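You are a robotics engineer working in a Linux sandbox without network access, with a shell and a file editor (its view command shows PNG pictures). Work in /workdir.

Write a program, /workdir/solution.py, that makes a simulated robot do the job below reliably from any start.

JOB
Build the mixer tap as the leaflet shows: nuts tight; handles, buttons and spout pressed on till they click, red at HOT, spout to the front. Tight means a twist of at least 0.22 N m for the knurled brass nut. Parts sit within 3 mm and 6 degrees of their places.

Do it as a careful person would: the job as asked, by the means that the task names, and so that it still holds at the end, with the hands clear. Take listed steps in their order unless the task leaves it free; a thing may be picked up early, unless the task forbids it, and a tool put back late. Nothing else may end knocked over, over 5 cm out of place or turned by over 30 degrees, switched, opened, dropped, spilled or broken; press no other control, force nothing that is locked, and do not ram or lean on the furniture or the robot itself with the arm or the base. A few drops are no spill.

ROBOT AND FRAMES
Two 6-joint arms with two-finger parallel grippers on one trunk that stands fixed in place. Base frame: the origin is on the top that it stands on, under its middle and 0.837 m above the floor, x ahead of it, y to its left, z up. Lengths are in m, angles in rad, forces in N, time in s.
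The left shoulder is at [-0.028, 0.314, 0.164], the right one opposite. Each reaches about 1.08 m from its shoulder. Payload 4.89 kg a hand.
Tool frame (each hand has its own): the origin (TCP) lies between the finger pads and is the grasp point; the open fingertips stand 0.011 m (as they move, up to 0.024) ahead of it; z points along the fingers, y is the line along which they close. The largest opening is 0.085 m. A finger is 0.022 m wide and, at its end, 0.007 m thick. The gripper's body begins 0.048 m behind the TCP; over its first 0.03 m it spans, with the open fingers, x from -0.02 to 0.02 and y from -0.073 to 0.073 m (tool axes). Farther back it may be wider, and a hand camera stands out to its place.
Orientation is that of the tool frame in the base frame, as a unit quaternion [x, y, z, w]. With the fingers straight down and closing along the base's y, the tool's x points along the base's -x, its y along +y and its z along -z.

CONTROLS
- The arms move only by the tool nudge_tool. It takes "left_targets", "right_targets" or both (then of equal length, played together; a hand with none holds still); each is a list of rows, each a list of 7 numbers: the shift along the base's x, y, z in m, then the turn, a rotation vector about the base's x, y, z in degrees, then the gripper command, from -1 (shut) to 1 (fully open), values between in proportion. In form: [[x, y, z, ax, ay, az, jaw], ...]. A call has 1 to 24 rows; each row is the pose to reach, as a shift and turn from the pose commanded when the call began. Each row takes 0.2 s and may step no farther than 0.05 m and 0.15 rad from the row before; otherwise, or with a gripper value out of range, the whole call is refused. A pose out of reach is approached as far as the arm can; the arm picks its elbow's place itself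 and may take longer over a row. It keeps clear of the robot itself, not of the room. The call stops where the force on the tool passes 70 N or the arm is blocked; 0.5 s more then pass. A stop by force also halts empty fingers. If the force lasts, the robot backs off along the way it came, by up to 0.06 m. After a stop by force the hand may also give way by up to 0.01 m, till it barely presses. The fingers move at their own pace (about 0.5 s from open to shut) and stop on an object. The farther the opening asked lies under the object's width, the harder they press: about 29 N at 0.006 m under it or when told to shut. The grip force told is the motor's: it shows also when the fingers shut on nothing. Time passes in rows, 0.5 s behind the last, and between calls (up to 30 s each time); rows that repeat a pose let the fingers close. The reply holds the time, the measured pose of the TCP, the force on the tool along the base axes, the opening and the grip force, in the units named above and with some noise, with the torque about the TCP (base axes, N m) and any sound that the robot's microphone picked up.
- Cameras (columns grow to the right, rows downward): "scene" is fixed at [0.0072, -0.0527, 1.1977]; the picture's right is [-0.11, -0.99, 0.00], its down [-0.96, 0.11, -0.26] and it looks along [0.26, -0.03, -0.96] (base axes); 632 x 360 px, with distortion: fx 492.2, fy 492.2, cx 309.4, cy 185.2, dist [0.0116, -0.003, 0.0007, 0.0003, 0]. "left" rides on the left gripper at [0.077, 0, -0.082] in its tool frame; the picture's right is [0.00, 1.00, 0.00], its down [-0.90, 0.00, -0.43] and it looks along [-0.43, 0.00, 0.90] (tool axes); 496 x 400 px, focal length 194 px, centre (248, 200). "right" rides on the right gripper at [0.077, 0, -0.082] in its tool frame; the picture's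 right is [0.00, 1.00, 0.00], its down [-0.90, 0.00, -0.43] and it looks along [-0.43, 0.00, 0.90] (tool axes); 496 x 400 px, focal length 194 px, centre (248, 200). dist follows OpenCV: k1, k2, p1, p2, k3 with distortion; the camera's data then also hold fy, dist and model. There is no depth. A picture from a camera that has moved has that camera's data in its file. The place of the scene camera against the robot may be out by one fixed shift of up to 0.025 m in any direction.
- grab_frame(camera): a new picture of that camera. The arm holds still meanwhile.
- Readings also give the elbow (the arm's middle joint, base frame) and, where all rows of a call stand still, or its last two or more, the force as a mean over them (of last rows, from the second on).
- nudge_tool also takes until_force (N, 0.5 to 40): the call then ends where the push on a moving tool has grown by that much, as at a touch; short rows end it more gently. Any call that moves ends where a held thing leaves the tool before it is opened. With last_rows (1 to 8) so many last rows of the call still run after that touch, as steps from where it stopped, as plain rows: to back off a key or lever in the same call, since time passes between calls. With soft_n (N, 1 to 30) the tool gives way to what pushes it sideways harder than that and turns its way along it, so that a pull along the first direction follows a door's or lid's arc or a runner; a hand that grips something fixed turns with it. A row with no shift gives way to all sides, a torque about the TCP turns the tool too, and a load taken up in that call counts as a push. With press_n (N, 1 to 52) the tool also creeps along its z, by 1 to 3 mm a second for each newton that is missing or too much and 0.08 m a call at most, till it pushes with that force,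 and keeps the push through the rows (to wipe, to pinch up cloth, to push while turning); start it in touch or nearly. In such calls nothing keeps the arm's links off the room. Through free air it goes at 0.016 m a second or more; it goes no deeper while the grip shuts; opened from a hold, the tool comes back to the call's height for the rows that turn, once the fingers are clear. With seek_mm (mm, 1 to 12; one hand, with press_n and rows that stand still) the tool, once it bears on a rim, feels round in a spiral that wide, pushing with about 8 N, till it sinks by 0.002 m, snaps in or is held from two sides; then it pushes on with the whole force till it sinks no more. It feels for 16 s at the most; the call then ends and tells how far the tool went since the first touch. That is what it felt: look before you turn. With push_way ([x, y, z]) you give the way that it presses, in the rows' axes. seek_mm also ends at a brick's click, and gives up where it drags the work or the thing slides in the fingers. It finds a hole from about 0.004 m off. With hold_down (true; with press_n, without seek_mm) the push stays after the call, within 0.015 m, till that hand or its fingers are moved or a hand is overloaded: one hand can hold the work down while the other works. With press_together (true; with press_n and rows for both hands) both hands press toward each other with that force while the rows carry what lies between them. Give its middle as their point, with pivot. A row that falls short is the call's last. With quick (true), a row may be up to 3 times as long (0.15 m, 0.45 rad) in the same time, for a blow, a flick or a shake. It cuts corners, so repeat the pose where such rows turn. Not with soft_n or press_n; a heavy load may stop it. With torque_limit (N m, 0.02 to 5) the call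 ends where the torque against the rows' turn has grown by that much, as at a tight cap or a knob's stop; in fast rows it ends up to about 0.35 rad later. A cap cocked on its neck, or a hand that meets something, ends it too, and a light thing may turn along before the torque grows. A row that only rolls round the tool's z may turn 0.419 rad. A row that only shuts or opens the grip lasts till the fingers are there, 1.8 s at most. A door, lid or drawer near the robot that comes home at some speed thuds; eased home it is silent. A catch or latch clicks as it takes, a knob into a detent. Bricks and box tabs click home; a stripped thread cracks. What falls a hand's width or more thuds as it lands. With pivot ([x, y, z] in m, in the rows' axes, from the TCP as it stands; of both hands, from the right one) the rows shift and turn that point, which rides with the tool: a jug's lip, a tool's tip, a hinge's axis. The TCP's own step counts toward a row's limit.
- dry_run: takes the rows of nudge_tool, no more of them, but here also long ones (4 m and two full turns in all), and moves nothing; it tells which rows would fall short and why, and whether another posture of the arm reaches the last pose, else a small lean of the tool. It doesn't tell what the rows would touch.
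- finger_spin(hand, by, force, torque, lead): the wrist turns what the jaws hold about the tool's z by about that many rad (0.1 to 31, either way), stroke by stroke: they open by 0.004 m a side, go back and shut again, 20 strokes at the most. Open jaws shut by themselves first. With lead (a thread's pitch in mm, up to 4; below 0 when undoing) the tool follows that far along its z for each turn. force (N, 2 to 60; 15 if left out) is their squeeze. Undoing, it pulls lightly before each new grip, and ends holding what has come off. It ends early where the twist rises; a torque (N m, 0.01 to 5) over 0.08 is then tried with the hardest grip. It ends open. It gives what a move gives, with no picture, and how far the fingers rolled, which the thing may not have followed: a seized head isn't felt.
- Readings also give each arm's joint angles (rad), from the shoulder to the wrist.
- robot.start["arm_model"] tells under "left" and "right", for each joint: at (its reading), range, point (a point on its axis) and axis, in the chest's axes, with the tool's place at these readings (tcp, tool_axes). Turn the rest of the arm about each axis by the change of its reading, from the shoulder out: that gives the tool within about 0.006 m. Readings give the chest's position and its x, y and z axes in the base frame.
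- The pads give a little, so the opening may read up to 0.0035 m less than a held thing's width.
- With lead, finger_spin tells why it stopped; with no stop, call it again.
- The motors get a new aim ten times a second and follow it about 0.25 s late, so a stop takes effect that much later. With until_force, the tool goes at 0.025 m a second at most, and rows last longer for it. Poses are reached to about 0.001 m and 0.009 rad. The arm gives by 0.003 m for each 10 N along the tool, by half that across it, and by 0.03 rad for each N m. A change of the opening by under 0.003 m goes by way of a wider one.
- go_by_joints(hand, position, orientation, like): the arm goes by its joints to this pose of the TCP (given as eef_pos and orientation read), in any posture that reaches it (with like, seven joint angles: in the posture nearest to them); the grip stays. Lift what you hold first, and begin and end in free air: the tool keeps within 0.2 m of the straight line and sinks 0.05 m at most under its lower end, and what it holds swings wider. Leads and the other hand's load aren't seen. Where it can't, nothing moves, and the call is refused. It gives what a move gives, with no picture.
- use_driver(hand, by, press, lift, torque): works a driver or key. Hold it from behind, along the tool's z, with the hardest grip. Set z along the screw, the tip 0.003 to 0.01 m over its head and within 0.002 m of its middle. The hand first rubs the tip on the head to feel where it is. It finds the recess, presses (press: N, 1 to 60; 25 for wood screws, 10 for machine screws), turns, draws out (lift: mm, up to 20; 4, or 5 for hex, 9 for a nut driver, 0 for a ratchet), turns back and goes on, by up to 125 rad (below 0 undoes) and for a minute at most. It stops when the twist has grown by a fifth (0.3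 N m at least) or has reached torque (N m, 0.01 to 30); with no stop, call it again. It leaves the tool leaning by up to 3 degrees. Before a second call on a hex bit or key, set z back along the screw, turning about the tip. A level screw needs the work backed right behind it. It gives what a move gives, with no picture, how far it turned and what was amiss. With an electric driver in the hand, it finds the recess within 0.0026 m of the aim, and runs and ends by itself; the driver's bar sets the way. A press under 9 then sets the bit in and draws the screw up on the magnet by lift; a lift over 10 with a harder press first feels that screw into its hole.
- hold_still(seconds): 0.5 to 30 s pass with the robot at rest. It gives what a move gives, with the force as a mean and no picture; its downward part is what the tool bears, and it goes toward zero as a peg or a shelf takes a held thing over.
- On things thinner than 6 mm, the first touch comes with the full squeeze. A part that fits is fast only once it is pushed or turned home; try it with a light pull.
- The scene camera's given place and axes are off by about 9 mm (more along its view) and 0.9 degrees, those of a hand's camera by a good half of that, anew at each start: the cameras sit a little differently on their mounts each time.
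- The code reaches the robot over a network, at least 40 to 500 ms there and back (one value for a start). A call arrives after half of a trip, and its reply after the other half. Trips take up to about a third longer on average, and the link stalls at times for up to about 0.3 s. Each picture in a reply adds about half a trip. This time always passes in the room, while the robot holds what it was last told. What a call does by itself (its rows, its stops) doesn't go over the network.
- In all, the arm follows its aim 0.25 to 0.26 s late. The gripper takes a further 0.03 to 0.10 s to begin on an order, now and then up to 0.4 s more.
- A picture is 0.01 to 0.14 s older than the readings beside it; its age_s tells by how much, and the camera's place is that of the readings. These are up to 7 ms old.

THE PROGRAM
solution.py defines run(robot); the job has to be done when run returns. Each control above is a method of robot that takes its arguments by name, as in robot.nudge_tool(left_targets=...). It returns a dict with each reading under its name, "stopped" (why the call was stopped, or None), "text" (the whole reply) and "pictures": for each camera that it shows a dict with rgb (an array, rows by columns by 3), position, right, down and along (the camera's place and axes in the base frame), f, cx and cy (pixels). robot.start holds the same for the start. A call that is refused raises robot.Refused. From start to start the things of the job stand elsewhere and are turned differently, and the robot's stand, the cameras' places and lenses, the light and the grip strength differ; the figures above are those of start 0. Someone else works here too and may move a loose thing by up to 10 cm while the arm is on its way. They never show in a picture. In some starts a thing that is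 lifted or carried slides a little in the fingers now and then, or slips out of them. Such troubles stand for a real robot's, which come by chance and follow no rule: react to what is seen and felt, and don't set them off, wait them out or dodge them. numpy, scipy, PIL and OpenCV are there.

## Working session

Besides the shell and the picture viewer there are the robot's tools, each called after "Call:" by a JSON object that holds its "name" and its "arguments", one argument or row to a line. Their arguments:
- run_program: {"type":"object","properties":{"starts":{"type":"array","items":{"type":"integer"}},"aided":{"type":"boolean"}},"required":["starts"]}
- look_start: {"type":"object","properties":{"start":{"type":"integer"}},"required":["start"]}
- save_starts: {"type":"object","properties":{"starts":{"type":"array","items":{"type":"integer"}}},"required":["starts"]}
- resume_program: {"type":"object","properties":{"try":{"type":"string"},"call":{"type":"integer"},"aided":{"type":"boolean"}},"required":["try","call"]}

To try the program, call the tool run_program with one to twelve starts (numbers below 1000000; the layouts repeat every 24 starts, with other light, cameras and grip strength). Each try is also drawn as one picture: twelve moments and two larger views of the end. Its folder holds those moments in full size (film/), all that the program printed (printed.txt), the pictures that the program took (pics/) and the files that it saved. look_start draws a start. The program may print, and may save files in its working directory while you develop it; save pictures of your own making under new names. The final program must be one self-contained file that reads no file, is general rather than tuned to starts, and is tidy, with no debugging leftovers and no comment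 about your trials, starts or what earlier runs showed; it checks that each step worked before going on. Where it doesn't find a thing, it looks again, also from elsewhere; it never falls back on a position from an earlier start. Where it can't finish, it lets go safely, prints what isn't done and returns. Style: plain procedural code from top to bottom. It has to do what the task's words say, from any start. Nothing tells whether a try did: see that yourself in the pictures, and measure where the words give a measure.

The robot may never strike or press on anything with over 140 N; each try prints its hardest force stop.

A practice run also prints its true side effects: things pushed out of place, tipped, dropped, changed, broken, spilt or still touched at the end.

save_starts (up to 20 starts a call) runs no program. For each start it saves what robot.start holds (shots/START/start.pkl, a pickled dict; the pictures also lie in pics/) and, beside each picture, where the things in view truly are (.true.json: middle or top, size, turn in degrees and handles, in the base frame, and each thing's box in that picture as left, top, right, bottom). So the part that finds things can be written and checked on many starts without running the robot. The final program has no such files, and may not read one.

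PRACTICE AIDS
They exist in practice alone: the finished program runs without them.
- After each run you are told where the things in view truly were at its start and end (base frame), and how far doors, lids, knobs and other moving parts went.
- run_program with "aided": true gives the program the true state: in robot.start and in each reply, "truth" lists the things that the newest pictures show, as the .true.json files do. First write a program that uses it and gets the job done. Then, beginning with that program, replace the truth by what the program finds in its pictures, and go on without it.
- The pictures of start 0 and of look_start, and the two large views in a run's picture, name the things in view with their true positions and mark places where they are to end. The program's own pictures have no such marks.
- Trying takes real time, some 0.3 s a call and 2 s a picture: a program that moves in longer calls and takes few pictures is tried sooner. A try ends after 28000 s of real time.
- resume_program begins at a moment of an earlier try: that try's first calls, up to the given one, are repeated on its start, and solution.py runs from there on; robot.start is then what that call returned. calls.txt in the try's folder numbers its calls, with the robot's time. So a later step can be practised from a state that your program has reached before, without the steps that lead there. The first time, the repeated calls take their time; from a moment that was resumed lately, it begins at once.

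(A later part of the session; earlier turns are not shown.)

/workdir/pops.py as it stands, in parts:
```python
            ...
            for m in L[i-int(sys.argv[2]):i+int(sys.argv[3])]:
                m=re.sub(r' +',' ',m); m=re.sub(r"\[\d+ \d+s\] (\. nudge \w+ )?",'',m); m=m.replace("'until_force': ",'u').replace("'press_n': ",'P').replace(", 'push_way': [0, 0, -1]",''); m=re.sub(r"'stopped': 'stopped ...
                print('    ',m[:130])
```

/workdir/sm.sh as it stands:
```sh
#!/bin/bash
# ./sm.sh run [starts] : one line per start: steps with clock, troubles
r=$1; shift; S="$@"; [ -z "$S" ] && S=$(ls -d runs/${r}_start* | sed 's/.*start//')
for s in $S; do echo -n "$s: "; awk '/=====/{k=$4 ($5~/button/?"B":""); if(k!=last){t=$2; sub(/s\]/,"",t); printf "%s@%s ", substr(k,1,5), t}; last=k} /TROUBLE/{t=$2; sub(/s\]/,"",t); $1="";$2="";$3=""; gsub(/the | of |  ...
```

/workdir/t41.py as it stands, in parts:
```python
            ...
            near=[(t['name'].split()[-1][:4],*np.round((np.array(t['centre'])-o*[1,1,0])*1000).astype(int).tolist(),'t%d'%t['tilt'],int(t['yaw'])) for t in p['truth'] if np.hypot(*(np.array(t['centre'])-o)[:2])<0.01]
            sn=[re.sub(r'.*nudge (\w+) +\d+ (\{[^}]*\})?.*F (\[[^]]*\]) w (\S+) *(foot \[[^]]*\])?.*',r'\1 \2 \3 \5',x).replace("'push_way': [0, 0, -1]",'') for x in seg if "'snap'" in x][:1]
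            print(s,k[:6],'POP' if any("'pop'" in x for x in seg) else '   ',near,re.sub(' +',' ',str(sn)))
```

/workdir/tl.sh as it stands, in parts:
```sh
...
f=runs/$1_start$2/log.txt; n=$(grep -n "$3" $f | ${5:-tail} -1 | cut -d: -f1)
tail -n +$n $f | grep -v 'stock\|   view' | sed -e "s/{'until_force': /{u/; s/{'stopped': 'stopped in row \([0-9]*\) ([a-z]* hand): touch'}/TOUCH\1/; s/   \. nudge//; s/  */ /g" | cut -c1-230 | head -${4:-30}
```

Call:
{"name": "run_program", "arguments": {
  "starts": [336,338,339,340,347,351,354,355,356,357,358,359],
  "aided": true
}}

```text
start 336: the program ran to its end; ended at 2502 s after 1323 calls; force stops 0; side effects: mixer red is still touched; picture: runs/037_start336/film.png
truly, at the start (base frame, m): mixer body middle [0.263, -0.042, 0.028], turned 22.0 degrees; valve cartridge middle [0.498, -0.222, 0.026], turned -35.0 degrees; bell cover middle [0.216, -0.222, 0.017], turned 90.0 degrees; valve cartridge middle [0.497, -0.554, 0.026], turned -127.0 degrees; bell cover middle [0.474, -0.154, 0.017], turned 55.0 degrees; riser pipe middle [0.443, -0.38, 0.061], turned -90.0 degrees; coil spring middle [0.512, -0.439, 0.03], turned -122.0 degrees; black collar middle [0.188, -0.553, 0.005], turned 112.0 degrees; knurled brass nut middle [0.437, -0.073, 0.007], turned 94.0 degrees; knurled brass nut middle [0.295, -0.439, 0.017], turned 117.0 degrees; knurled brass nut middle [0.189, -0.38, 0.007], turned -123.0 degrees; cross handle middle [0.378, -0.441, 0.025], turned -90.0 degrees; cross handle middle [0.371, -0.535, 0.025], turned -73.0 degrees; blue button middle [0.248, -0.525, 0.024], turned -90.0 degrees; swan neck middle [0.443, -0.484, 0.072], turned 0.0 degrees; nozzle cap middle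 [0.115, -0.885, 0.194], turned -110.0 degrees
truly, at the end (base frame, m): mixer body middle [0.263, -0.042, 0.028], turned 23.0 degrees; bell cover middle [0.194, -0.072, 0.063], turned 90.0 degrees; bell cover middle [0.333, -0.013, 0.063], turned 64.0 degrees; riser pipe middle [0.263, -0.042, 0.099], turned -72.0 degrees; coil spring middle [0.512, -0.439, 0.03], turned -122.0 degrees; black collar middle [0.188, -0.553, 0.005], turned 112.0 degrees; knurled brass nut middle [0.263, -0.042, 0.056], turned 55.0 degrees; cross handle middle [0.333, -0.013, 0.096], turned 23.0 degrees; red button middle [0.279, -0.169, 0.011], turned 35.0 degrees; cross handle middle [0.193, -0.072, 0.096], turned 23.0 degrees; swan neck middle [0.443, -0.484, 0.072], turned 0.0 degrees; blue parts board middle [0.345, -0.405, 0.022], turned -90.0 degrees; top counter drawer middle [0.137, -0.314, -0.152], slid to 0.0 (shut 0.0, open 0.38); mixer tap leaflet middle [0.645, -0.179, 0.133], turned -92.0 degrees; checked cloth middle [0.262, 0.213, 0.01]; middle counter drawer middle [0.134, -0.314, -0.361], slid to 0.0 (shut 0.0, open 0.38)
truly, parts that move: tap nozzle turns from 0 (shut) to 28 (open) degrees: -0 at the start, -0 to -0 on the way, -0 at the end; top counter drawer slides from 0 (shut) to 380 (open) mm: 0 at the start, 0 to 0 on the way, 0 at the end; middle counter drawer slides from 0 (shut) to 380 (open) mm: 0 at the start, 0 to 0 on the way, 0 at the end; tap lever turns from 0 (shut) to 90 (open) degrees: 0 at the start, 0 to 0 on the way, 0 at the end; tap spout turns from 0 (shut) to 60 (open) degrees: -0 at the start, -0 to -0 on the way, -0 at the end; cleaner spray trigger turns from 0 (shut) to 22 (open) degrees: -0 at the start, -0 to -0 on the way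, -0 at the end
CRASH

start 338: the program ran to its end; ended at 1818 s after 841 calls; force stops 0; side effects: none; picture: runs/037_start338/film.png
truly, at the start (base frame, m): mixer body middle [0.421, -0.139, 0.028], turned 76.0 degrees; orange seal middle [0.238, -0.463, 0.022], turned -87.0 degrees; valve cartridge middle [0.215, -0.261, 0.026], turned -130.0 degrees; bell cover middle [0.299, -0.342, 0.027], turned -16.0 degrees; valve cartridge middle [0.514, -0.586, 0.026], turned -26.0 degrees; bell cover middle [0.366, -0.415, 0.027], turned -87.0 degrees; riser pipe middle [0.432, -0.427, 0.061], turned -87.0 degrees; coil spring middle [0.282, -0.573, 0.04], turned 15.0 degrees; black collar middle [0.513, -0.339, 0.005], turned 45.0 degrees; knurled brass nut middle [0.505, -0.394, 0.007], turned -96.0 degrees; knurled brass nut middle [0.205, -0.636, 0.007], turned -154.0 degrees; knurled brass nut middle [0.304, -0.463, 0.017], turned -87.0 degrees; cross handle middle [0.37, -0.491, 0.025], turned -87.0 degrees; red button middle [0.242, -0.522, 0.024], turned -87.0 degrees; cross handle middle [0.375, -0.57, 0.025], turned -87.0 degrees; blue button middle [0.245, -0.582, 0.024], turned -87.0 degrees
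truly, at the end (base frame, m): mixer body middle [0.42, -0.139, 0.028], turned 76.0 degrees; bell cover middle [0.44, -0.066, 0.063], turned 58.0 degrees; bell cover middle [0.402, -0.213, 0.063], turned -57.0 degrees; riser pipe middle [0.42, -0.139, 0.099], turned -42.0 degrees; coil spring middle [0.282, -0.573, 0.04], turned 15.0 degrees; black collar middle [0.517, -0.349, 0.005], turned 52.0 degrees; knurled brass nut middle [0.42, -0.139, 0.056], turned -37.0 degrees; cross handle middle [0.328, -0.428, 0.025], turned 53.0 degrees; red button middle [0.242, -0.523, 0.024], turned -87.0 degrees; cross handle middle [0.402, -0.213, 0.096], turned -14.0 degrees; blue button middle [0.245, -0.582, 0.024], turned -87.0 degrees; swan neck middle [0.438, -0.531, 0.072], turned 3.0 degrees; blue parts board middle [0.336, -0.457, 0.022], turned -87.0 degrees; mixer tap leaflet middle [0.645, -0.215, 0.133], turned -90.0 degrees; top counter drawer middle [0.137, -0.364, -0.152], slid to 0.0 (shut 0.0, open 0.38); sink plug middle [0.105, -0.725, 0.014], turned -90.0 degrees
truly, parts that move: tap nozzle turns from 0 (shut) to 28 (open) degrees: -0 at the start, -0 to -0 on the way, -0 at the end; tap lever turns from 0 (shut) to 90 (open) degrees: 0 at the start, 0 to 0 on the way, 0 at the end; tap spout turns from 0 (shut) to 60 (open) degrees: -0 at the start, -0 to -0 on the way, -0 at the end; cleaner spray trigger turns from 0 (shut) to 22 (open) degrees: -0 at the start, -0 to -0 on the way, -0 at the end; top counter drawer slides from 0 (shut) to 380 (open) mm: 0 at the start, 0 to 0 on the way, 0 at the end; middle counter drawer slides from 0 (shut) to 380 (open) mm: 0 at the start, 0 to 0 on the way, 0 at the end
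Stopped, as there is no clear way for the left arm. Not done: handle at COLD, red button at HOT, blue button at COLD, spring in the middle, collar in the middle, spout in the middle
The hands are not clear, as there is no clear way for the left arm.

start 339: the program ran to its end; ended at 2503 s after 1274 calls; force stops 0; side effects: none; picture: runs/037_start339/film.png
truly, at the start (base frame, m): mixer body middle [0.344, -0.124, 0.028], turned 93.0 degrees; orange seal middle [0.248, -0.335, 0.022], turned -90.0 degrees; orange seal middle [0.248, -0.395, 0.022], turned -90.0 degrees; orange seal middle [0.248, -0.455, 0.022], turned -90.0 degrees; valve cartridge middle [0.502, -0.279, 0.026], turned 123.0 degrees; bell cover middle [0.202, -0.247, 0.017], turned 163.0 degrees; valve cartridge middle [0.514, -0.519, 0.026], turned -118.0 degrees; bell cover middle [0.459, -0.199, 0.017], turned -105.0 degrees; riser pipe middle [0.443, -0.43, 0.061], turned -90.0 degrees; coil spring middle [0.495, -0.461, 0.03], turned -178.0 degrees; black collar middle [0.38, -0.383, 0.015], turned 108.0 degrees; knurled brass nut middle [0.405, -0.3, 0.016], turned 158.0 degrees; knurled brass nut middle [0.29, -0.626, 0.007], turned 141.0 degrees; knurled brass nut middle [0.503, -0.383, 0.007], turned -17.0 degrees; cross handle middle [0.378, -0.491, 0.025], turned -90.0 degrees; red button middle [0.248, -0.515, 0.024], turned -90.0 degrees
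truly, at the end (base frame, m): mixer body middle [0.341, -0.125, 0.028], turned 94.0 degrees; bell cover middle [0.422, -0.279, 0.017], turned -128.0 degrees; valve cartridge middle [0.337, -0.049, 0.074], turned -57.0 degrees; bell cover middle [0.346, -0.2, 0.063], turned -89.0 degrees; riser pipe middle [0.341, -0.125, 0.099], turned -45.0 degrees; coil spring middle [0.495, -0.461, 0.03], turned -178.0 degrees; black collar middle [0.38, -0.383, 0.015], turned 108.0 degrees; knurled brass nut middle [0.341, -0.125, 0.056], turned -106.0 degrees; knurled brass nut middle [0.337, -0.049, 0.056], turned 12.0 degrees; cross handle middle [0.422, -0.279, 0.049], turned 45.0 degrees; red button middle [0.247, -0.515, 0.024], turned -90.0 degrees; cross handle middle [0.346, -0.201, 0.096], turned 4.0 degrees; blue button middle [0.247, -0.575, 0.024], turned -90.0 degrees; swan neck middle [0.442, -0.534, 0.072], turned 0.0 degrees; mixer tap leaflet middle [0.642, -0.226, 0.133], turned -89.0 degrees; blue parts board middle [0.345, -0.455, 0.022], turned -90.0 degrees
truly, parts that move: tap nozzle turns from 0 (shut) to 28 (open) degrees: -0 at the start, -0 to -0 on the way, -0 at the end; top counter drawer slides from 0 (shut) to 380 (open) mm: 0 at the start, 0 to 0 on the way, 0 at the end; cleaner spray trigger turns from 0 (shut) to 22 (open) degrees: -0 at the start, -0 to -0 on the way, -0 at the end
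CRASH

start 340: the program ran to its end; ended at 2500 s after 1245 calls; force stops 0; side effects: mixer spring on the floor; picture: runs/037_start340/film.png
truly, at the start (base frame, m): mixer body middle [0.322, -0.103, 0.028], turned -94.0 degrees; orange seal middle [0.197, -0.285, 0.022], turned -90.0 degrees; orange seal middle [0.197, -0.345, 0.022], turned -90.0 degrees; valve cartridge middle [0.343, -0.343, 0.036], turned 101.0 degrees; valve cartridge middle [0.476, -0.521, 0.026], turned -138.0 degrees; bell cover middle [0.429, -0.121, 0.017], turned -86.0 degrees; riser pipe middle [0.392, -0.38, 0.061], turned -90.0 degrees; coil spring middle [0.168, -0.582, 0.03], turned 147.0 degrees; black collar middle [0.288, -0.586, 0.005], turned -102.0 degrees; knurled brass nut middle [0.427, -0.23, 0.007], turned -90.0 degrees; knurled brass nut middle [0.452, -0.302, 0.007], turned 0.0 degrees; knurled brass nut middle [0.478, -0.417, 0.007], turned 179.0 degrees; cross handle middle [0.327, -0.441, 0.025], turned -90.0 degrees; red button middle [0.197, -0.465, 0.024], turned -90.0 degrees; cross handle middle [0.327, -0.52, 0.025], turned -90.0 degrees; blue button middle [0.197, -0.525, 0.024], turned -90.0 degrees
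truly, at the end (base frame, m): mixer body middle [0.321, -0.103, 0.028], turned -94.0 degrees; bell cover middle [0.328, -0.027, 0.063], turned 42.0 degrees; bell cover middle [0.316, -0.18, 0.063], turned -73.0 degrees; riser pipe middle [0.321, -0.103, 0.099], turned -44.0 degrees; black collar middle [0.288, -0.586, 0.005], turned -102.0 degrees; knurled brass nut middle [0.321, -0.103, 0.056], turned -167.0 degrees; cross handle middle [0.315, -0.179, 0.096], turned -4.0 degrees; red button middle [0.327, -0.027, 0.11], turned 30.0 degrees; cross handle middle [0.327, -0.027, 0.096], turned -5.0 degrees; blue button middle [0.316, -0.179, 0.11], turned -24.0 degrees; swan neck middle [0.392, -0.485, 0.072], turned 0.0 degrees; tap nozzle middle [0.491, 0.318, 0.211], turned to -0.0 degrees (shut 0.0, open 28.0); mixer tap leaflet middle [0.594, -0.169, 0.133], turned -91.0 degrees; tap hose middle [0.595, 0.311, 0.346], turned to -0.0 degrees (shut 0.0, open 22.0); tap lever middle [0.609, 0.305, 0.123], turned to 0.0 degrees (shut 0.0, open 90.0); tap spout middle [0.649, 0.304, 0.238], turned to -0.0 degrees (shut 0.0, open 60.0)
truly, parts that move: tap nozzle turns from 0 (shut) to 28 (open) degrees: -0 at the start, -0 to -0 on the way, -0 at the end; tap hose turns from 0 (shut) to 22 (open) degrees: -0 at the start, -0 to -0 on the way, -0 at the end; tap lever turns from 0 (shut) to 90 (open) degrees: 0 at the start, 0 to 0 on the way, 0 at the end; tap spout turns from 0 (shut) to 60 (open) degrees: -0 at the start, -0 to -0 on the way, -0 at the end
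CRASH

start 347: the program ran to its end; ended at 2502 s after 1171 calls; force stops 0; side effects: none; picture: runs/037_start347/film.png
truly, at the start (base frame, m): mixer body middle [0.248, 0.023, 0.028], turned -175.0 degrees; orange seal middle [0.248, -0.235, 0.022], turned -90.0 degrees; orange seal middle [0.248, -0.295, 0.022], turned -90.0 degrees; orange seal middle [0.248, -0.355, 0.022], turned -90.0 degrees; valve cartridge middle [0.36, -0.082, 0.026], turned -88.0 degrees; bell cover middle [0.456, 0.03, 0.017], turned 128.0 degrees; valve cartridge middle [0.502, -0.373, 0.026], turned -21.0 degrees; bell cover middle [0.378, -0.315, 0.027], turned -90.0 degrees; riser pipe middle [0.443, -0.33, 0.061], turned -90.0 degrees; coil spring middle [0.197, -0.445, 0.03], turned 22.0 degrees; black collar middle [0.531, -0.438, 0.005], turned -123.0 degrees; knurled brass nut middle [0.472, -0.257, 0.017], turned 69.0 degrees; knurled brass nut middle [0.204, -0.304, 0.014], turned 76.0 degrees; knurled brass nut middle [0.207, -0.119, 0.007], turned -111.0 degrees; cross handle middle [0.378, -0.391, 0.025], turned -90.0 degrees; red button middle [0.248, -0.415, 0.024], turned -90.0 degrees
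truly, at the end (base frame, m): mixer body middle [0.247, 0.024, 0.028], turned -175.0 degrees; bell cover middle [0.171, 0.016, 0.063], turned 69.0 degrees; valve cartridge middle [0.171, 0.017, 0.074], turned -51.0 degrees; bell cover middle [0.323, 0.031, 0.063], turned -59.0 degrees; riser pipe middle [0.247, 0.024, 0.099], turned 52.0 degrees; coil spring middle [0.197, -0.445, 0.03], turned 22.0 degrees; black collar middle [0.531, -0.438, 0.005], turned -123.0 degrees; knurled brass nut middle [0.247, 0.024, 0.056], turned 28.0 degrees; cross handle middle [0.323, 0.03, 0.096], turned -85.0 degrees; red button middle [0.248, -0.415, 0.024], turned -90.0 degrees; cross handle middle [0.255, -0.107, 0.015], turned -15.0 degrees; blue button middle [0.248, -0.475, 0.024], turned -90.0 degrees; swan neck middle [0.443, -0.434, 0.072], turned 0.0 degrees; blue parts board middle [0.345, -0.355, 0.022], turned -90.0 degrees; top counter drawer middle [0.137, -0.264, -0.152], slid to 0.0 (shut 0.0, open 0.38); checked cloth middle [0.262, 0.263, 0.01]
truly, parts that move: top counter drawer slides from 0 (shut) to 380 (open) mm: 0 at the start, 0 to 0 on the way, 0 at the end
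CRASH

start 351: the program ran to its end; ended at 2502 s after 977 calls; force stops 0; side effects: none; picture: runs/037_start351/film.png
truly, at the start (base frame, m): mixer body middle [0.287, -0.129, 0.028], turned -98.0 degrees; orange seal middle [0.248, -0.335, 0.022], turned -90.0 degrees; orange seal middle [0.248, -0.395, 0.022], turned -90.0 degrees; orange seal middle [0.248, -0.455, 0.022], turned -90.0 degrees; valve cartridge middle [0.188, -0.289, 0.026], turned -57.0 degrees; bell cover middle [0.502, -0.36, 0.017], turned -63.0 degrees; valve cartridge middle [0.488, -0.517, 0.027], turned 93.0 degrees; bell cover middle [0.186, -0.477, 0.017], turned 131.0 degrees; riser pipe middle [0.443, -0.43, 0.061], turned -90.0 degrees; coil spring middle [0.31, -0.486, 0.04], turned 65.0 degrees; black collar middle [0.205, -0.396, 0.011], turned 53.0 degrees; knurled brass nut middle [0.497, -0.463, 0.007], turned 63.0 degrees; knurled brass nut middle [0.459, -0.208, 0.007], turned -141.0 degrees; knurled brass nut middle [0.347, -0.632, 0.007], turned 88.0 degrees; cross handle middle [0.377, -0.491, 0.025], turned -90.0 degrees; red button middle [0.248, -0.515, 0.024], turned -90.0 degrees
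truly, at the end (base frame, m): mixer body middle [0.286, -0.129, 0.028], turned -98.0 degrees; bell cover middle [0.297, -0.055, 0.063], turned -18.0 degrees; valve cartridge middle [0.275, -0.205, 0.074], turned 143.0 degrees; bell cover middle [0.275, -0.204, 0.063], turned 86.0 degrees; riser pipe middle [0.285, -0.13, 0.099], turned -30.0 degrees; coil spring middle [0.31, -0.486, 0.04], turned 65.0 degrees; black collar middle [0.205, -0.396, 0.011], turned 54.0 degrees; knurled brass nut middle [0.286, -0.129, 0.056], turned -142.0 degrees; cross handle middle [0.457, -0.248, 0.015], turned -159.0 degrees; red button middle [0.248, -0.515, 0.024], turned -90.0 degrees; cross handle middle [0.297, -0.054, 0.096], turned -8.0 degrees; blue button middle [0.248, -0.575, 0.024], turned -90.0 degrees; swan neck middle [0.443, -0.534, 0.072], turned 0.0 degrees; blue parts board middle [0.345, -0.455, 0.022], turned -90.0 degrees; mixer tap leaflet middle [0.645, -0.222, 0.133], turned -89.0 degrees; top counter drawer middle [0.137, -0.364, -0.152], slid to 0.0 (shut 0.0, open 0.38)
truly, parts that move: top counter drawer slides from 0 (shut) to 380 (open) mm: 0 at the start, 0 to 0 on the way, 0 at the end
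CRASH

start 354: the program ran to its end; ended at 2216 s after 1069 calls; force stops 0; side effects: none; picture: runs/037_start354/film.png
truly, at the start (base frame, m): mixer body middle [0.289, -0.072, 0.028], turned -43.0 degrees; orange seal middle [0.248, -0.335, 0.022], turned -90.0 degrees; orange seal middle [0.248, -0.395, 0.022], turned -90.0 degrees; orange seal middle [0.248, -0.455, 0.022], turned -90.0 degrees; valve cartridge middle [0.19, -0.383, 0.026], turned -130.0 degrees; bell cover middle [0.294, -0.251, 0.017], turned 50.0 degrees; valve cartridge middle [0.288, -0.328, 0.036], turned 65.0 degrees; bell cover middle [0.215, -0.252, 0.017], turned 74.0 degrees; riser pipe middle [0.443, -0.43, 0.061], turned -90.0 degrees; coil spring middle [0.327, -0.431, 0.04], turned -17.0 degrees; black collar middle [0.564, -0.51, 0.005], turned -125.0 degrees; knurled brass nut middle [0.495, -0.479, 0.007], turned 134.0 degrees; knurled brass nut middle [0.473, -0.256, 0.007], turned 121.0 degrees; knurled brass nut middle [0.474, -0.364, 0.017], turned 172.0 degrees; cross handle middle [0.378, -0.491, 0.025], turned -90.0 degrees; red button middle [0.248, -0.515, 0.024], turned -90.0 degrees
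truly, at the end (base frame, m): mixer body middle [0.289, -0.072, 0.028], turned -43.0 degrees; bell cover middle [0.344, -0.124, 0.063], turned 61.0 degrees; bell cover middle [0.233, -0.019, 0.063], turned 89.0 degrees; riser pipe middle [0.289, -0.071, 0.099], turned -41.0 degrees; coil spring middle [0.289, -0.072, 0.093], turned 53.0 degrees; black collar middle [0.289, -0.071, 0.128], turned -66.0 degrees; knurled brass nut middle [0.289, -0.072, 0.056], turned -168.0 degrees; cross handle middle [0.233, -0.02, 0.096], turned -43.0 degrees; red button middle [0.233, -0.02, 0.11], turned 0.0 degrees; cross handle middle [0.344, -0.124, 0.096], turned -43.0 degrees; blue button middle [0.344, -0.124, 0.11], turned 13.0 degrees; swan neck middle [0.255, -0.226, 0.01], turned -177.0 degrees; tap nozzle middle [0.541, 0.268, 0.211], turned to -0.0 degrees (shut 0.0, open 28.0); checked cloth middle [0.262, 0.163, 0.01]; tap hose middle [0.645, 0.261, 0.346], turned to -0.0 degrees (shut 0.0, open 22.0); tap spout middle [0.699, 0.254, 0.238], turned to -0.0 degrees (shut 0.0, open 60.0)
truly, parts that move: tap nozzle turns from 0 (shut) to 28 (open) degrees: -0 at the start, -0 to -0 on the way, -0 at the end; tap hose turns from 0 (shut) to 22 (open) degrees: -0 at the start, -0 to -0 on the way, -0 at the end; tap spout turns from 0 (shut) to 60 (open) degrees: -0 at the start, -0 to -0 on the way, -0 at the end
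The spring in the middle was felt to seat, but does not show well.
Stopped, as the left arm was held up on its way. Not done: spout in the middle

start 355: the program ran to its end; ended at 2501 s after 1329 calls; force stops 0; side effects: none; picture: runs/037_start355/film.png
truly, at the start (base frame, m): mixer body middle [0.371, -0.144, 0.028], turned 2.0 degrees; orange seal middle [0.247, -0.335, 0.022], turned -90.0 degrees; orange seal middle [0.247, -0.455, 0.022], turned -90.0 degrees; valve cartridge middle [0.192, -0.212, 0.026], turned 178.0 degrees; bell cover middle [0.185, -0.552, 0.017], turned -100.0 degrees; valve cartridge middle [0.459, -0.349, 0.036], turned 90.0 degrees; bell cover middle [0.498, -0.275, 0.017], turned -72.0 degrees; riser pipe middle [0.442, -0.43, 0.061], turned -90.0 degrees; coil spring middle [0.497, -0.481, 0.03], turned 75.0 degrees; black collar middle [0.56, -0.488, 0.005], turned -11.0 degrees; knurled brass nut middle [0.192, -0.466, 0.007], turned 136.0 degrees; knurled brass nut middle [0.287, -0.627, 0.007], turned 12.0 degrees; knurled brass nut middle [0.366, -0.308, 0.017], turned -24.0 degrees; cross handle middle [0.377, -0.491, 0.025], turned -90.0 degrees; red button middle [0.247, -0.515, 0.024], turned -90.0 degrees; cross handle middle [0.377, -0.57, 0.025], turned -90.0 degrees
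truly, at the end (base frame, m): mixer body middle [0.371, -0.144, 0.028], turned 1.0 degrees; valve cartridge middle [0.447, -0.142, 0.074], turned -163.0 degrees; bell cover middle [0.185, -0.552, 0.017], turned -100.0 degrees; valve cartridge middle [0.296, -0.146, 0.074], turned 89.0 degrees; bell cover middle [0.295, -0.146, 0.063], turned -56.0 degrees; riser pipe middle [0.371, -0.143, 0.099], turned 47.0 degrees; coil spring middle [0.497, -0.481, 0.03], turned 75.0 degrees; black collar middle [0.56, -0.488, 0.005], turned -11.0 degrees; knurled brass nut middle [0.371, -0.144, 0.056], turned -166.0 degrees; knurled brass nut middle [0.447, -0.142, 0.056], turned 86.0 degrees; knurled brass nut middle [0.295, -0.146, 0.056], turned -42.0 degrees; cross handle middle [0.377, -0.491, 0.025], turned -90.0 degrees; red button middle [0.247, -0.515, 0.024], turned -90.0 degrees; cross handle middle [0.377, -0.57, 0.025], turned -90.0 degrees; swan neck middle [0.442, -0.534, 0.072], turned 0.0 degrees; mixer tap leaflet middle [0.645, -0.215, 0.133], turned -90.0 degrees
CRASH

start 356: the program ran to its end; ended at 1884 s after 906 calls; force stops 0; side effects: none; picture: runs/037_start356/film.png
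truly, at the start (base frame, m): mixer body middle [0.249, -0.123, 0.028], turned 1.0 degrees; orange seal middle [0.197, -0.285, 0.022], turned -90.0 degrees; orange seal middle [0.197, -0.345, 0.022], turned -90.0 degrees; orange seal middle [0.197, -0.405, 0.022], turned -90.0 degrees; valve cartridge middle [0.329, -0.033, 0.026], turned -142.0 degrees; bell cover middle [0.453, -0.409, 0.017], turned 117.0 degrees; valve cartridge middle [0.151, -0.291, 0.026], turned -56.0 degrees; bell cover middle [0.448, -0.199, 0.017], turned -159.0 degrees; riser pipe middle [0.392, -0.38, 0.061], turned -90.0 degrees; coil spring middle [0.476, -0.533, 0.03], turned 25.0 degrees; black collar middle [0.24, -0.501, 0.015], turned -121.0 degrees; knurled brass nut middle [0.152, -0.511, 0.013], turned 62.0 degrees; knurled brass nut middle [0.408, -0.106, 0.007], turned -75.0 degrees; knurled brass nut middle [0.242, -0.226, 0.007], turned -68.0 degrees; cross handle middle [0.327, -0.441, 0.025], turned -90.0 degrees; cross handle middle [0.327, -0.52, 0.025], turned -90.0 degrees
truly, at the end (base frame, m): mixer body middle [0.249, -0.122, 0.028], turned 1.0 degrees; bell cover middle [0.173, -0.123, 0.063], turned 177.0 degrees; bell cover middle [0.325, -0.121, 0.063], turned -103.0 degrees; riser pipe middle [0.249, -0.122, 0.099], turned -90.0 degrees; coil spring middle [0.249, -0.123, 0.093], turned 112.0 degrees; black collar middle [0.248, -0.122, 0.128], turned -31.0 degrees; knurled brass nut middle [0.249, -0.122, 0.056], turned 119.0 degrees; cross handle middle [0.325, -0.121, 0.096], turned 90.0 degrees; red button middle [0.173, -0.124, 0.11], turned -11.0 degrees; cross handle middle [0.173, -0.124, 0.096], turned 1.0 degrees; blue button middle [0.325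, -0.121, 0.11], turned 15.0 degrees; swan neck middle [0.242, -0.173, 0.196], turned -8.0 degrees; tap nozzle middle [0.491, 0.318, 0.211], turned to -0.0 degrees (shut 0.0, open 28.0); checked cloth middle [0.212, 0.213, 0.01]; tap hose middle [0.595, 0.311, 0.346], turned to -0.0 degrees (shut 0.0, open 22.0); tap lever middle [0.609, 0.305, 0.123], turned to 0.0 degrees (shut 0.0, open 90.0)
truly, parts that move: tap nozzle turns from 0 (shut) to 28 (open) degrees: -0 at the start, -0 to -0 on the way, -0 at the end; tap hose turns from 0 (shut) to 22 (open) degrees: -0 at the start, -0 to -0 on the way, -0 at the end; tap lever turns from 0 (shut) to 90 (open) degrees: 0 at the start, 0 to 0 on the way, 0 at the end
The tap is built.

start 357: the program ran to its end; ended at 2501 s after 1202 calls; force stops 0; side effects: mixer collar on the floor; picture: runs/037_start357/film.png
truly, at the start (base frame, m): mixer body middle [0.357, -0.038, 0.028], turned -97.0 degrees; orange seal middle [0.247, -0.235, 0.022], turned -90.0 degrees; orange seal middle [0.247, -0.295, 0.022], turned -90.0 degrees; orange seal middle [0.247, -0.355, 0.022], turned -90.0 degrees; valve cartridge middle [0.22, -0.181, 0.026], turned -52.0 degrees; bell cover middle [0.465, -0.194, 0.023], turned 91.0 degrees; valve cartridge middle [0.508, -0.257, 0.026], turned 168.0 degrees; bell cover middle [0.512, -0.433, 0.017], turned 115.0 degrees; riser pipe middle [0.442, -0.33, 0.061], turned -90.0 degrees; coil spring middle [0.504, -0.509, 0.03], turned -144.0 degrees; black collar middle [0.456, -0.536, 0.005], turned 164.0 degrees; knurled brass nut middle [0.185, -0.293, 0.007], turned -132.0 degrees; knurled brass nut middle [0.227, -0.123, 0.007], turned -179.0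 degrees; knurled brass nut middle [0.186, -0.367, 0.007], turned 30.0 degrees; cross handle middle [0.377, -0.391, 0.025], turned -90.0 degrees; red button middle [0.247, -0.415, 0.024], turned -90.0 degrees
truly, at the end (base frame, m): mixer body middle [0.356, -0.038, 0.028], turned -97.0 degrees; bell cover middle [0.468, -0.117, 0.017], turned 51.0 degrees; valve cartridge middle [0.347, -0.113, 0.074], turned 168.0 degrees; riser pipe middle [0.356, -0.038, 0.099], turned 139.0 degrees; coil spring middle [0.504, -0.509, 0.03], turned -144.0 degrees; knurled brass nut middle [0.347, -0.113, 0.056], turned -179.0 degrees; knurled brass nut middle [0.356, -0.038, 0.056], turned 73.0 degrees; cross handle middle [0.367, -0.431, 0.025], turned -93.0 degrees; red button middle [0.236, -0.449, 0.024], turned -93.0 degrees; blue button middle [0.233, -0.509, 0.024], turned -93.0 degrees; swan neck middle [0.43, -0.477, 0.072], turned -3.0 degrees; blue parts board middle [0.336, -0.394, 0.022], turned -93.0 degrees; top counter drawer middle [0.137, -0.264, -0.152], slid to 0.0 (shut 0.0, open 0.38); sink plug middle [0.105, -0.625, 0.014], turned -90.0 degrees; mixer tap leaflet middle [0.645, -0.115, 0.133], turned -90.0 degrees
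truly, parts that move: top counter drawer slides from 0 (shut) to 380 (open) mm: 0 at the start, 0 to 0 on the way, 0 at the end
CRASH

start 358: the program ran to its end; ended at 2500 s after 1372 calls; force stops 0; side effects: mixer riser is still touched; mixer neck is still touched; picture: runs/037_start358/film.png
truly, at the start (base frame, m): mixer body middle [0.368, 0.009, 0.028], turned 177.0 degrees; orange seal middle [0.247, -0.235, 0.022], turned -90.0 degrees; orange seal middle [0.247, -0.295, 0.022], turned -90.0 degrees; orange seal middle [0.247, -0.355, 0.022], turned -90.0 degrees; valve cartridge middle [0.313, -0.208, 0.036], turned 15.0 degrees; bell cover middle [0.339, -0.271, 0.027], turned -57.0 degrees; valve cartridge middle [0.532, -0.355, 0.026], turned -38.0 degrees; bell cover middle [0.195, -0.222, 0.022], turned 22.0 degrees; riser pipe middle [0.442, -0.33, 0.061], turned -90.0 degrees; coil spring middle [0.268, -0.533, 0.03], turned -122.0 degrees; black collar middle [0.185, -0.524, 0.005], turned 104.0 degrees; knurled brass nut middle [0.203, -0.357, 0.013], turned 101.0 degrees; knurled brass nut middle [0.506, -0.202, 0.007], turned -55.0 degrees; knurled brass nut middle [0.605, -0.402, 0.007], turned -138.0 degrees; cross handle middle [0.377, -0.391, 0.025], turned -90.0 degrees; red button middle [0.247, -0.415, 0.024], turned -90.0 degrees
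truly, at the end (base frame, m): mixer body middle [0.367, 0.009, 0.028], turned 177.0 degrees; bell cover middle [0.443, 0.006, 0.063], turned -27.0 degrees; bell cover middle [0.292, 0.013, 0.063], turned 52.0 degrees; riser pipe middle [0.368, 0.01, 0.099], turned -75.0 degrees; coil spring middle [0.366, 0.011, 0.093], turned -37.0 degrees; black collar middle [0.367, 0.01, 0.128], turned -125.0 degrees; knurled brass nut middle [0.367, 0.009, 0.056], turned 133.0 degrees; cross handle middle [0.443, 0.006, 0.095], turned -174.0 degrees; red button middle [0.443, 0.006, 0.11], turned -39.0 degrees; cross handle middle [0.291, 0.014, 0.096], turned -3.0 degrees; blue button middle [0.291, 0.014, 0.11], turned -80.0 degrees; swan neck middle [0.381, 0.02, 0.112], turned -8.0 degrees; checked cloth middle [0.262, 0.263, 0.01]; tap nozzle middle [0.541, 0.368, 0.211], turned to -0.0 degrees (shut 0.0, open 28.0); mixer tap leaflet middle [0.645, -0.115, 0.133], turned -90.0 degrees; tap hose middle [0.645, 0.361, 0.346], turned to -0.0 degrees (shut 0.0, open 22.0)
truly, parts that move: tap nozzle turns from 0 (shut) to 28 (open) degrees: -0 at the start, -0 to -0 on the way, -0 at the end; tap hose turns from 0 (shut) to 22 (open) degrees: -0 at the start, -0 to -0 on the way, -0 at the end
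CRASH

start 359: the program ran to its end; ended at 2501 s after 1355 calls; force stops 0; side effects: none; picture: runs/037_start359/film.png
truly, at the start (base frame, m): mixer body middle [0.318, -0.111, 0.028], turned 7.0 degrees; orange seal middle [0.247, -0.395, 0.022], turned -90.0 degrees; orange seal middle [0.247, -0.455, 0.022], turned -90.0 degrees; valve cartridge middle [0.488, -0.555, 0.027], turned 150.0 degrees; bell cover middle [0.424, -0.22, 0.017], turned 4.0 degrees; valve cartridge middle [0.506, -0.385, 0.026], turned 110.0 degrees; bell cover middle [0.377, -0.415, 0.027], turned -90.0 degrees; riser pipe middle [0.442, -0.43, 0.061], turned -90.0 degrees; coil spring middle [0.389, -0.64, 0.03], turned -59.0 degrees; black collar middle [0.504, -0.227, 0.005], turned 180.0 degrees; knurled brass nut middle [0.213, -0.249, 0.007], turned 75.0 degrees; knurled brass nut middle [0.314, -0.236, 0.007], turned 157.0 degrees; knurled brass nut middle [0.198, -0.575, 0.012], turned 157.0 degrees; cross handle middle [0.377, -0.491, 0.025], turned -90.0 degrees; red button middle [0.247, -0.515, 0.024], turned -90.0 degrees; cross handle middle [0.377, -0.57, 0.025], turned -90.0 degrees
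truly, at the end (base frame, m): mixer body middle [0.318, -0.111, 0.028], turned 7.0 degrees; orange seal middle [0.393, -0.102, 0.045], turned -67.0 degrees; orange seal middle [0.317, -0.111, 0.048], turned -68.0 degrees; valve cartridge middle [0.242, -0.121, 0.074], turned -134.0 degrees; bell cover middle [0.425, -0.22, 0.017], turned 4.0 degrees; valve cartridge middle [0.266, -0.263, 0.009], turned -45.0 degrees; bell cover middle [0.377, -0.415, 0.027], turned -90.0 degrees; riser pipe middle [0.442, -0.43, 0.061], turned -90.0 degrees; coil spring middle [0.389, -0.64, 0.03], turned -59.0 degrees; black collar middle [0.504, -0.227, 0.005], turned 180.0 degrees; knurled brass nut middle [0.213, -0.249, 0.007], turned 75.0 degrees; knurled brass nut middle [0.312, -0.236, 0.007], turned 155.0 degrees; knurled brass nut middle [0.198, -0.575, 0.012], turned 157.0 degrees; cross handle middle [0.377, -0.491, 0.025], turned -90.0 degrees; red button middle [0.247, -0.515, 0.024], turned -90.0 degrees; cross handle middle [0.377, -0.57, 0.025], turned -90.0 degrees
truly, parts that move: tap nozzle turns from 0 (shut) to 28 (open) degrees: -0 at the start, -0 to -0 on the way, -0 at the end
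CRASH
```

```bash
cd /workdir && cp -r src old/src_037 && ./sm.sh 037
```

```text
336: SV seal@86 cartr@208 INJ<236 something in way hand> sd <352 fingers did not get cartr> <395 fingers did not get cartr> sd sd riser@560 INJ<580 a part slipped out finger> sd nut@718 tight@776 nut@865 tight@932 nut@1035 <1065 a part slipped out finger> sd sd tight@1278 cover@1458 handl@1552 INJ<1637 a part slipped out finger> SV sd sd <1920 a part slipped out finger> SV <1997 right arm does not reach > <2070 handle not where it was> <2176 handle does not click on> <2226 handle does not click on> <2236 something in way hand> sd <2342 handle does not click on> redB@2380 INJ<2403 a part slipped out finger> <2489 red button does not click> <2492 red button has shifted to> sd END _run(robot);    if now.reading['clock'] > _LIMIT: raise SystemError('tim SystemError: time is up 
338: SV seal@92 cartr@241 riser@345 nut@391 tight@441 nut@544 tight@600 nut@701 tight@782 cover@882 handl@988 INJ<1064 a part slipped out finger> sd SV <1259 right arm held up on its > sd SV <1462 right arm does not reach > sd SV sd <1818 there no clear way for le> <1818 there no clear way for le> <1818 there no clear way for le> <1818 there no clear way for le> <1818 there no clear way for le> <1818 there no clear way for le> <1818 there no clear way for le> <1818 there no clear way for le> <1818 there no clear way for le> <1818 there no clear way for le> <1818 there no clear way for le> <1818 there no clear way for le> <1818 there no clear way for le> <1818 there no clear way for le> <1818 there no clear way for le> <1818 there no clear way for le> <1818 there no clear way for le> <1818 there no clear way for le> <1818 there no clear way for le> <1818 there no clear way for le> <1818 there no clear way for le> <1818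 there no clear way for le> <1818 there no clear way for le> <1818 there no clear way for le> <1818 there no clear way for le> END 1818s]
339: SV seal@89 cartr@219 riser@308 nut@347 tight@401 nut@504 <510 nut not where it was> tight@586 nut@681 sd tight@821 cover@935 handl@1044 <1130 handle does not click on> <1178 handle does not click on> <1230 handle does not click on> sd <1388 handle does not click on> <1444 handle does not click on> <1514 handle does not click on> sd SV perch? SV <1770 right arm does not reach > <1910 handle not where it was> SV perch? SV <2192 right arm does not reach > <2232 no handle can be got hold> perch? SV <2376 no handle can be got hold> perch? SV END _run(robot);    if now.reading['clock'] > _LIMIT: raise SystemError('tim SystemError: time is up 
340: SV seal@87 cartr@222 riser@311 nut@348 tight@399 nut@502 tight@555 nut@661 tight@734 cover@866 handl@964 redB@1080 blueB@1134 INJ<1163 a part slipped out finger> sprin@1236 INJ<1266 a part slipped out finger> SV <1355 right arm held up on its > <1442 spring not where it was> <1467 spring not where it was> SV <1554 right arm does not reach > <1565 right arm held up on its > perch? SV <1845 spring not where it was> SV <1929 right arm does not reach > DRAG <2046 spring not where it was> SV perch? SV <2308 right arm held up on its > <2312 right arm held up on its > <2402 spring not where it was> SV END _run(robot);    if now.reading['clock'] > _LIMIT: raise SystemError('tim SystemError: time is up 
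347: SV seal@104 INJ<234 a part slipped out finger> cartr@305 riser@402 <430 a part slipped out finger> DRAG <495 riser not where it was> SV sd nut@796 INJ<820 a part slipped out finger> tight@902 nut@1012 <1036 a part slipped out finger> sd tight@1173 nut@1278 sd <1310 a part slipped out finger> INJ<1376 a part slipped out finger> SV <1463 right arm does not reach > sd tight@1687 cover@1805 INJ<1898 a part slipped out finger> handl@1998 <2094 handle does not click on> <2159 handle does not click on> <2306 handle does not click on> <2364 handle does not click on> <2447 handle does not click on> sd END _run(robot);    if now.reading['clock'] > _LIMIT: raise SystemError('tim SystemError: time is up 
351: SV seal@114 cartr@277 sd riser@470 nut@522 tight@604 nut@713 tight@775 nut@881 tight@978 cover@1137 <1217 cover not where it was> <1280 cover not where it was> <1315 something in way hand> handl@1474 INJ<1570 a part slipped out finger> SV <1835 handle not where it was> SV <1955 right arm does not reach > <2112 handle not where it was> SV perch? SV <2467 right arm does not reach > END _run(robot);    if now.reading['clock'] > _LIMIT: raise SystemError('tim SystemError: time is up 
354: SV seal@87 cartr@217 riser@299 INJ<328 a part slipped out finger> SV nut@522 tight@571 nut@667 tight@734 nut@819 <831 there no clear way for ri> tight@939 cover@1043 <1109 cover not where it was> handl@1173 INJ<1212 a part slipped out finger> sd redB@1402 blueB@1449 sprin@1495 INJ<1516 a part slipped out finger> perch? SV <1676 right arm does not reach > colla@1717 spout@1802 INJ<1823 a part slipped out finger> sd <1969 a part slipped out finger> SV DRAG <2148 left arm held up on its w> DRAG <2156 left arm held up on its w> DRAG <2163 left arm held up on its w> DRAG <2169 left arm held up on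 its w> DRAG <2175 left arm held up on its w> DRAG <2181 left arm held up on its w> DRAG <2187 left arm held up on its w> DRAG <2193 left arm held up on its w> DRAG <2200 left arm held up on its w> DRAG <2207 left arm held up on its w> <2207 left arm held up on its w> <2209 left arm held up on its w> <2210 left arm held up on its w> <2211 left arm held up on its w> <2212 left arm held up on its w> <2213 left arm held up on its w> END 2216s]
355: SV seal@91 cartr@222 INJ<278 a part slipped out finger> SV <459 fingers did not get cartr> <506 fingers did not get cartr> <549 fingers did not get cartr> <598 fingers did not get cartr> <639 fingers did not get cartr> sd <747 fingers did not get cartr> sd sd <905 fingers did not get cartr> <948 fingers did not get cartr> <998 fingers did not get cartr> sd sd sd sd sd sd <1340 no cartridge can be got h> perch? SV <1412 right arm does not reach > sd riser@1570 INJ<1605 a part slipped out finger> DRAG sd nut@1818 tight@1863 nut@2021 tight@2089 nut@2185 tight@2254 cover@2444 END _run(robot);    if now.reading['clock'] > _LIMIT: raise SystemError('tim SystemError: time is up 
356: SV seal@96 cartr@232 riser@312 nut@356 tight@409 nut@513 tight@561 nut@659 sd tight@812 cover@952 INJ<1028 a part slipped out finger> sd handl@1206 INJ<1302 a part slipped out finger> sd <1507 handle does not click on> redB@1536 INJ<1568 a part slipped out finger> blueB@1646 sprin@1702 colla@1769 spout@1814 END 1884s]
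357: SV seal@82 cartr@210 INJ<229 a part slipped out finger> riser@328 INJ<352 something in way hand> <360 something in way hand> <369 something in way hand> sd SV sd SV <915 right arm does not reach > <1097 riser not where it was> SV sd SV <1381 right arm does not reach > sd SV nut@1718 tight@1773 nut@1863 tight@1904 nut@1993 tight@2054 cover@2173 <2204 fingers did not get cover> SV <2341 there no clear way for ri> <2413 cover not where it was> SV END _run(robot);    if now.reading['clock'] > _LIMIT: raise SystemError('tim SystemError: time is up 
358: SV seal@84 cartr@251 <280 something in way hand> sd riser@399 nut@434 tight@491 nut@586 tight@636 nut@747 sd tight@901 cover@1021 <1082 cover not where it was> <1124 cover not where it was> SV <1258 cover not where it was> SV <1320 right arm does not reach > sd handl@1484 <1560 handle does not click on> INJ<1626 a part slipped out finger> sd redB@1782 blueB@1848 INJ<1871 a part slipped out finger> sd sprin@1975 colla@2067 <2109 a part slipped out finger> <2150 a part slipped out finger> spout@2213 <2284 spout does not click on> <2322 spout does not click on> <2361 spout does not click on> sd <2500 spout does not click on> END _run(robot);    if now.reading['clock'] > _LIMIT: raise SystemError('tim SystemError: time is up 
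359: SV seal@93 INJ<177 a part slipped out finger> cartr@283 INJ<310 a part slipped out finger> sd sd sd sd sd sd <699 a part slipped out finger> DRAG sd <821 a part slipped out finger> DRAG DRAG <984 fingers did not get cartr> sd sd sd sd sd <1262 a part slipped out finger> sd <1376 fingers did not get cartr> <1421 fingers did not get cartr> sd sd <1595 fingers did not get cartr> sd sd <1746 fingers did not get cartr> sd sd sd sd sd sd <2114 no cartridge can be got h> perch? SV sd <2329 fingers did not get cartr> sd sd sd END _run(robot);    if now.reading['clock'] > _LIMIT: raise SystemError('tim SystemError: time is up 
```

```bash
cd /workdir && awk '{t=$2; sub(/s\]/,"",t); t+=0} t>=1075 && t<=1180' runs/037_start339/log.txt | grep -v 'stock\|   view\|refit_tap' | sed -e "s/{'until_force': /{u/; s/{'stopped': 'stopped in row \([0-9]*\) ([a-z]* hand): touch'}/TOUCH\1/; s/   \. nudge//; s/  */ /g; s/'push_way': \[0, 0, -1\]//; s/'press_n'://" | cut -c1-210 | head -50
```

```text
[548 1079s] right 20 [ 325.2 -184.3 152.9] F [0.7, 0.0, 0.0] w 0.0362 
[550 1080s] refit_load False [0. 0. 0.] turn [0. 0. 0.] TRUTH-est [ 0.8 -0.3 0.7] tilt 2 yaw 3.0
[550 1080s] guide 0.62 socket top-socket [0. 0. 0.] 
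[551 1084s] right 3 [ 346.6 -203.6 158.1] F [-0.9, 0.1, -1.1] w 0.0362 
[552 1085s] right 4 {u5} [ 349.6 -203.4 144.1] F [-0.2, 0.4, 0.5] w 0.0362 foot [ 1.2 -0.7 111.9] 
[553 1086s] right 3 {u5} [ 349.4 -203. 135. ] F [0.6, -0.5, -1.4] w 0.0362 foot [ 1.2 -0.5 102.8] 
[554 1087s] right 2 [ 348.8 -202.2 135.8] F [-0.1, -0.4, -0.9] w 0.0362 
[555 1088s] right 2 [ 349.2 -202.8 135.3] F [0.3, -0.4, -0.6] w 0.0362 
[556 1089s] right 2 [ 347.8 -202.7 135.9] F [0.4, 0.0, -1.3] w 0.0362 
[557 1091s] right 23 {u3.5} [ 348.3 -202.5 131.5] F [-0.1, 0.0, -0.6] w 0.0362 foot [-0. 0.2 99.3] TOUCH7
[558 1093s] right 6 { 10.0, } [ 348.1 -202.6 113. ] F [0.5, 0.3, 0.4] w 0.0362 foot [-0.1 0.2 80.8] 
[558 1093s] seated foot [-0.1 0.2 80.8] clicked False
[558 1093s] press_home
[559 1095s] right 6 { 10.0, } [ 347.8 -202.2 112.8] F [-4.1, 1.0, 8.4] w 0.0362 foot [-0.3 0.4 80.6] {'heard': 'snap'}
[560 1097s] right 2 [ 347.4 -201.9 112.8] F [-0.5, 0.3, -0.1] w 0.0461 {'heard': 'pop'}
[561 1098s] right 1 [ 347.4 -201.9 112.8] F [0.0, -0.1, 0.2] w 0.0461 
[562 1100s] right 2 [ 347.4 -202. 112.2] F [-1.2, -0.1, 0.4] w 0.036 {'heard': 'snap'}
[563 1101s] right 6 { 15.0, } [ 347.4 -202. 112.2] F [-5.2, -0.9, 14.5] w 0.036 foot [-0.7 0.7 80. ] 
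[564 1103s] right 2 [ 347.4 -202. 112.2] F [0.0, 0.4, 0.0] w 0.0459 {'heard': 'pop'}
[565 1104s] right 1 [ 347.3 -202. 112.2] F [0.6, -0.1, -0.6] w 0.0459 
[566 1106s] right 2 [ 347.5 -202.1 112.3] F [0.6, 0.0, 0.3] w 0.036 
[567 1107s] right 6 { 21.0, } [ 347.5 -202. 112.3] F [-6.5, -1.0, 23.3] w 0.036 foot [-0.6 0.6 80.1] {'heard': 'snap'}
[568 1109s] right 2 [ 347.4 -201.9 112.5] F [0.4, -0.8, 0.0] w 0.046 {'heard': 'pop'}
[569 1110s] right 1 [ 347.9 -202.4 110.8] F [-0.2, 0.9, -0.3] w 0.046 
[570 1111s] right 2 [ 347.8 -202.4 111. ] F [0.1, 0.5, 0.1] w 0.036 
[571 1113s] right 6 { 12.0, } [ 347.5 -202.1 111. ] F [-6.1, 2.5, 12.1] w 0.036 foot [-0.5 0.4 78.8] {'heard': 'snap'}
[572 1115s] right 2 [ 347.2 -202. 111.1] F [1.3, -0.5, -0.5] w 0.0459 {'heard': 'pop'}
[573 1116s] right 1 [ 347.8 -202.4 111. ] F [0.4, 0.5, -0.4] w 0.0459 
[574 1117s] right 2 [ 347.8 -202.4 111.1] F [-0.7, 0.5, 1.1] w 0.0361 
[575 1119s] right 6 { 18.0, } [ 347.5 -202. 111.1] F [-6.1, 0.0, 17.4] w 0.0361 foot [-0.5 0.6 78.9] {'heard': 'snap'}
[576 1121s] right 2 [ 347.2 -201.7 111.1] F [-0.2, 0.2, -0.5] w 0.046 {'heard': 'pop'}
[577 1122s] right 1 [ 347.4 -201.7 110.2] F [0.0, 0.3, -0.2] w 0.046 
[578 1124s] right 2 [ 347.7 -202.2 110.4] F [-0.5, -0.4, 0.8] w 0.0361 
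[579 1126s] right 6 { 24.0, } [ 347.4 -201.8 110.3] F [-8.1, -0.8, 26.5] w 0.0361 foot [-0.6 0.9 78.1] {'heard': 'snap'}
[580 1128s] right 2 [ 347.3 -201.6 110.3] F [0.1, 0.9, 0.3] w 0.0462 {'heard': 'pop'}
[581 1128s] right 1 [ 347.1 -203.1 109.1] F [-0.6, -0.4, -0.4] w 0.0462 
[582 1130s] right 2 [ 347.3 -202.9 109.3] F [-0.3, 1.2, 0.7] w 0.0361 
[582 1130s] TROUBLE the handle does not click on
[583 1131s] right 2 [ 348.2 -202.2 156.4] F [0.8, 0.7, -1.6] w 0.0361 
[583 1131s] ===== handle 1
[584 1132s] right 3 [ 326. -182. 152.4] F [-0.2, 0.0, -0.3] w 0.0361 
[586 1133s] refit_load True [-0.4 -0. -3.1] turn [ 0. -0. 0.] TRUTH-est [ 0.9 -0.8 1.1] tilt 2 yaw 3.0
[586 1133s] guide 0.62 socket top-socket [0. 0. 0.] 
[587 1136s] right 3 [ 348.4 -202.1 153.9] F [0.1, -0.1, -0.6] w 0.0361 
[588 1137s] right 4 {u5} [ 348.5 -201.8 141. ] F [0.3, -0.3, -0.8] w 0.0356 foot [ 0.4 0.5 111.9] 
[589 1139s] right 3 {u5} [ 348. -202.6 132.6] F [0.6, 0.0, -0.3] w 0.0356 foot [ 0. -0.3 103.5] 
[590 1140s] right 2 [ 347.9 -202.6 132.7] F [-0.3, 0.0, -0.9] w 0.0356 
[591 1142s] right 23 {u3.5} [ 348.6 -201.6 128.4] F [0.3, -0.3, -1.4] w 0.0356 foot [ 0.6 0.7 99.3] TOUCH7
[592 1144s] right 6 { 10.0, } [ 347.7 -202.2 111.4] F [-1.1, 0.8, 0.1] w 0.0356 foot [-0.3 0.2 82.3] 
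[592 1144s] seated foot [-0.3 0.2 82.3] clicked False
```

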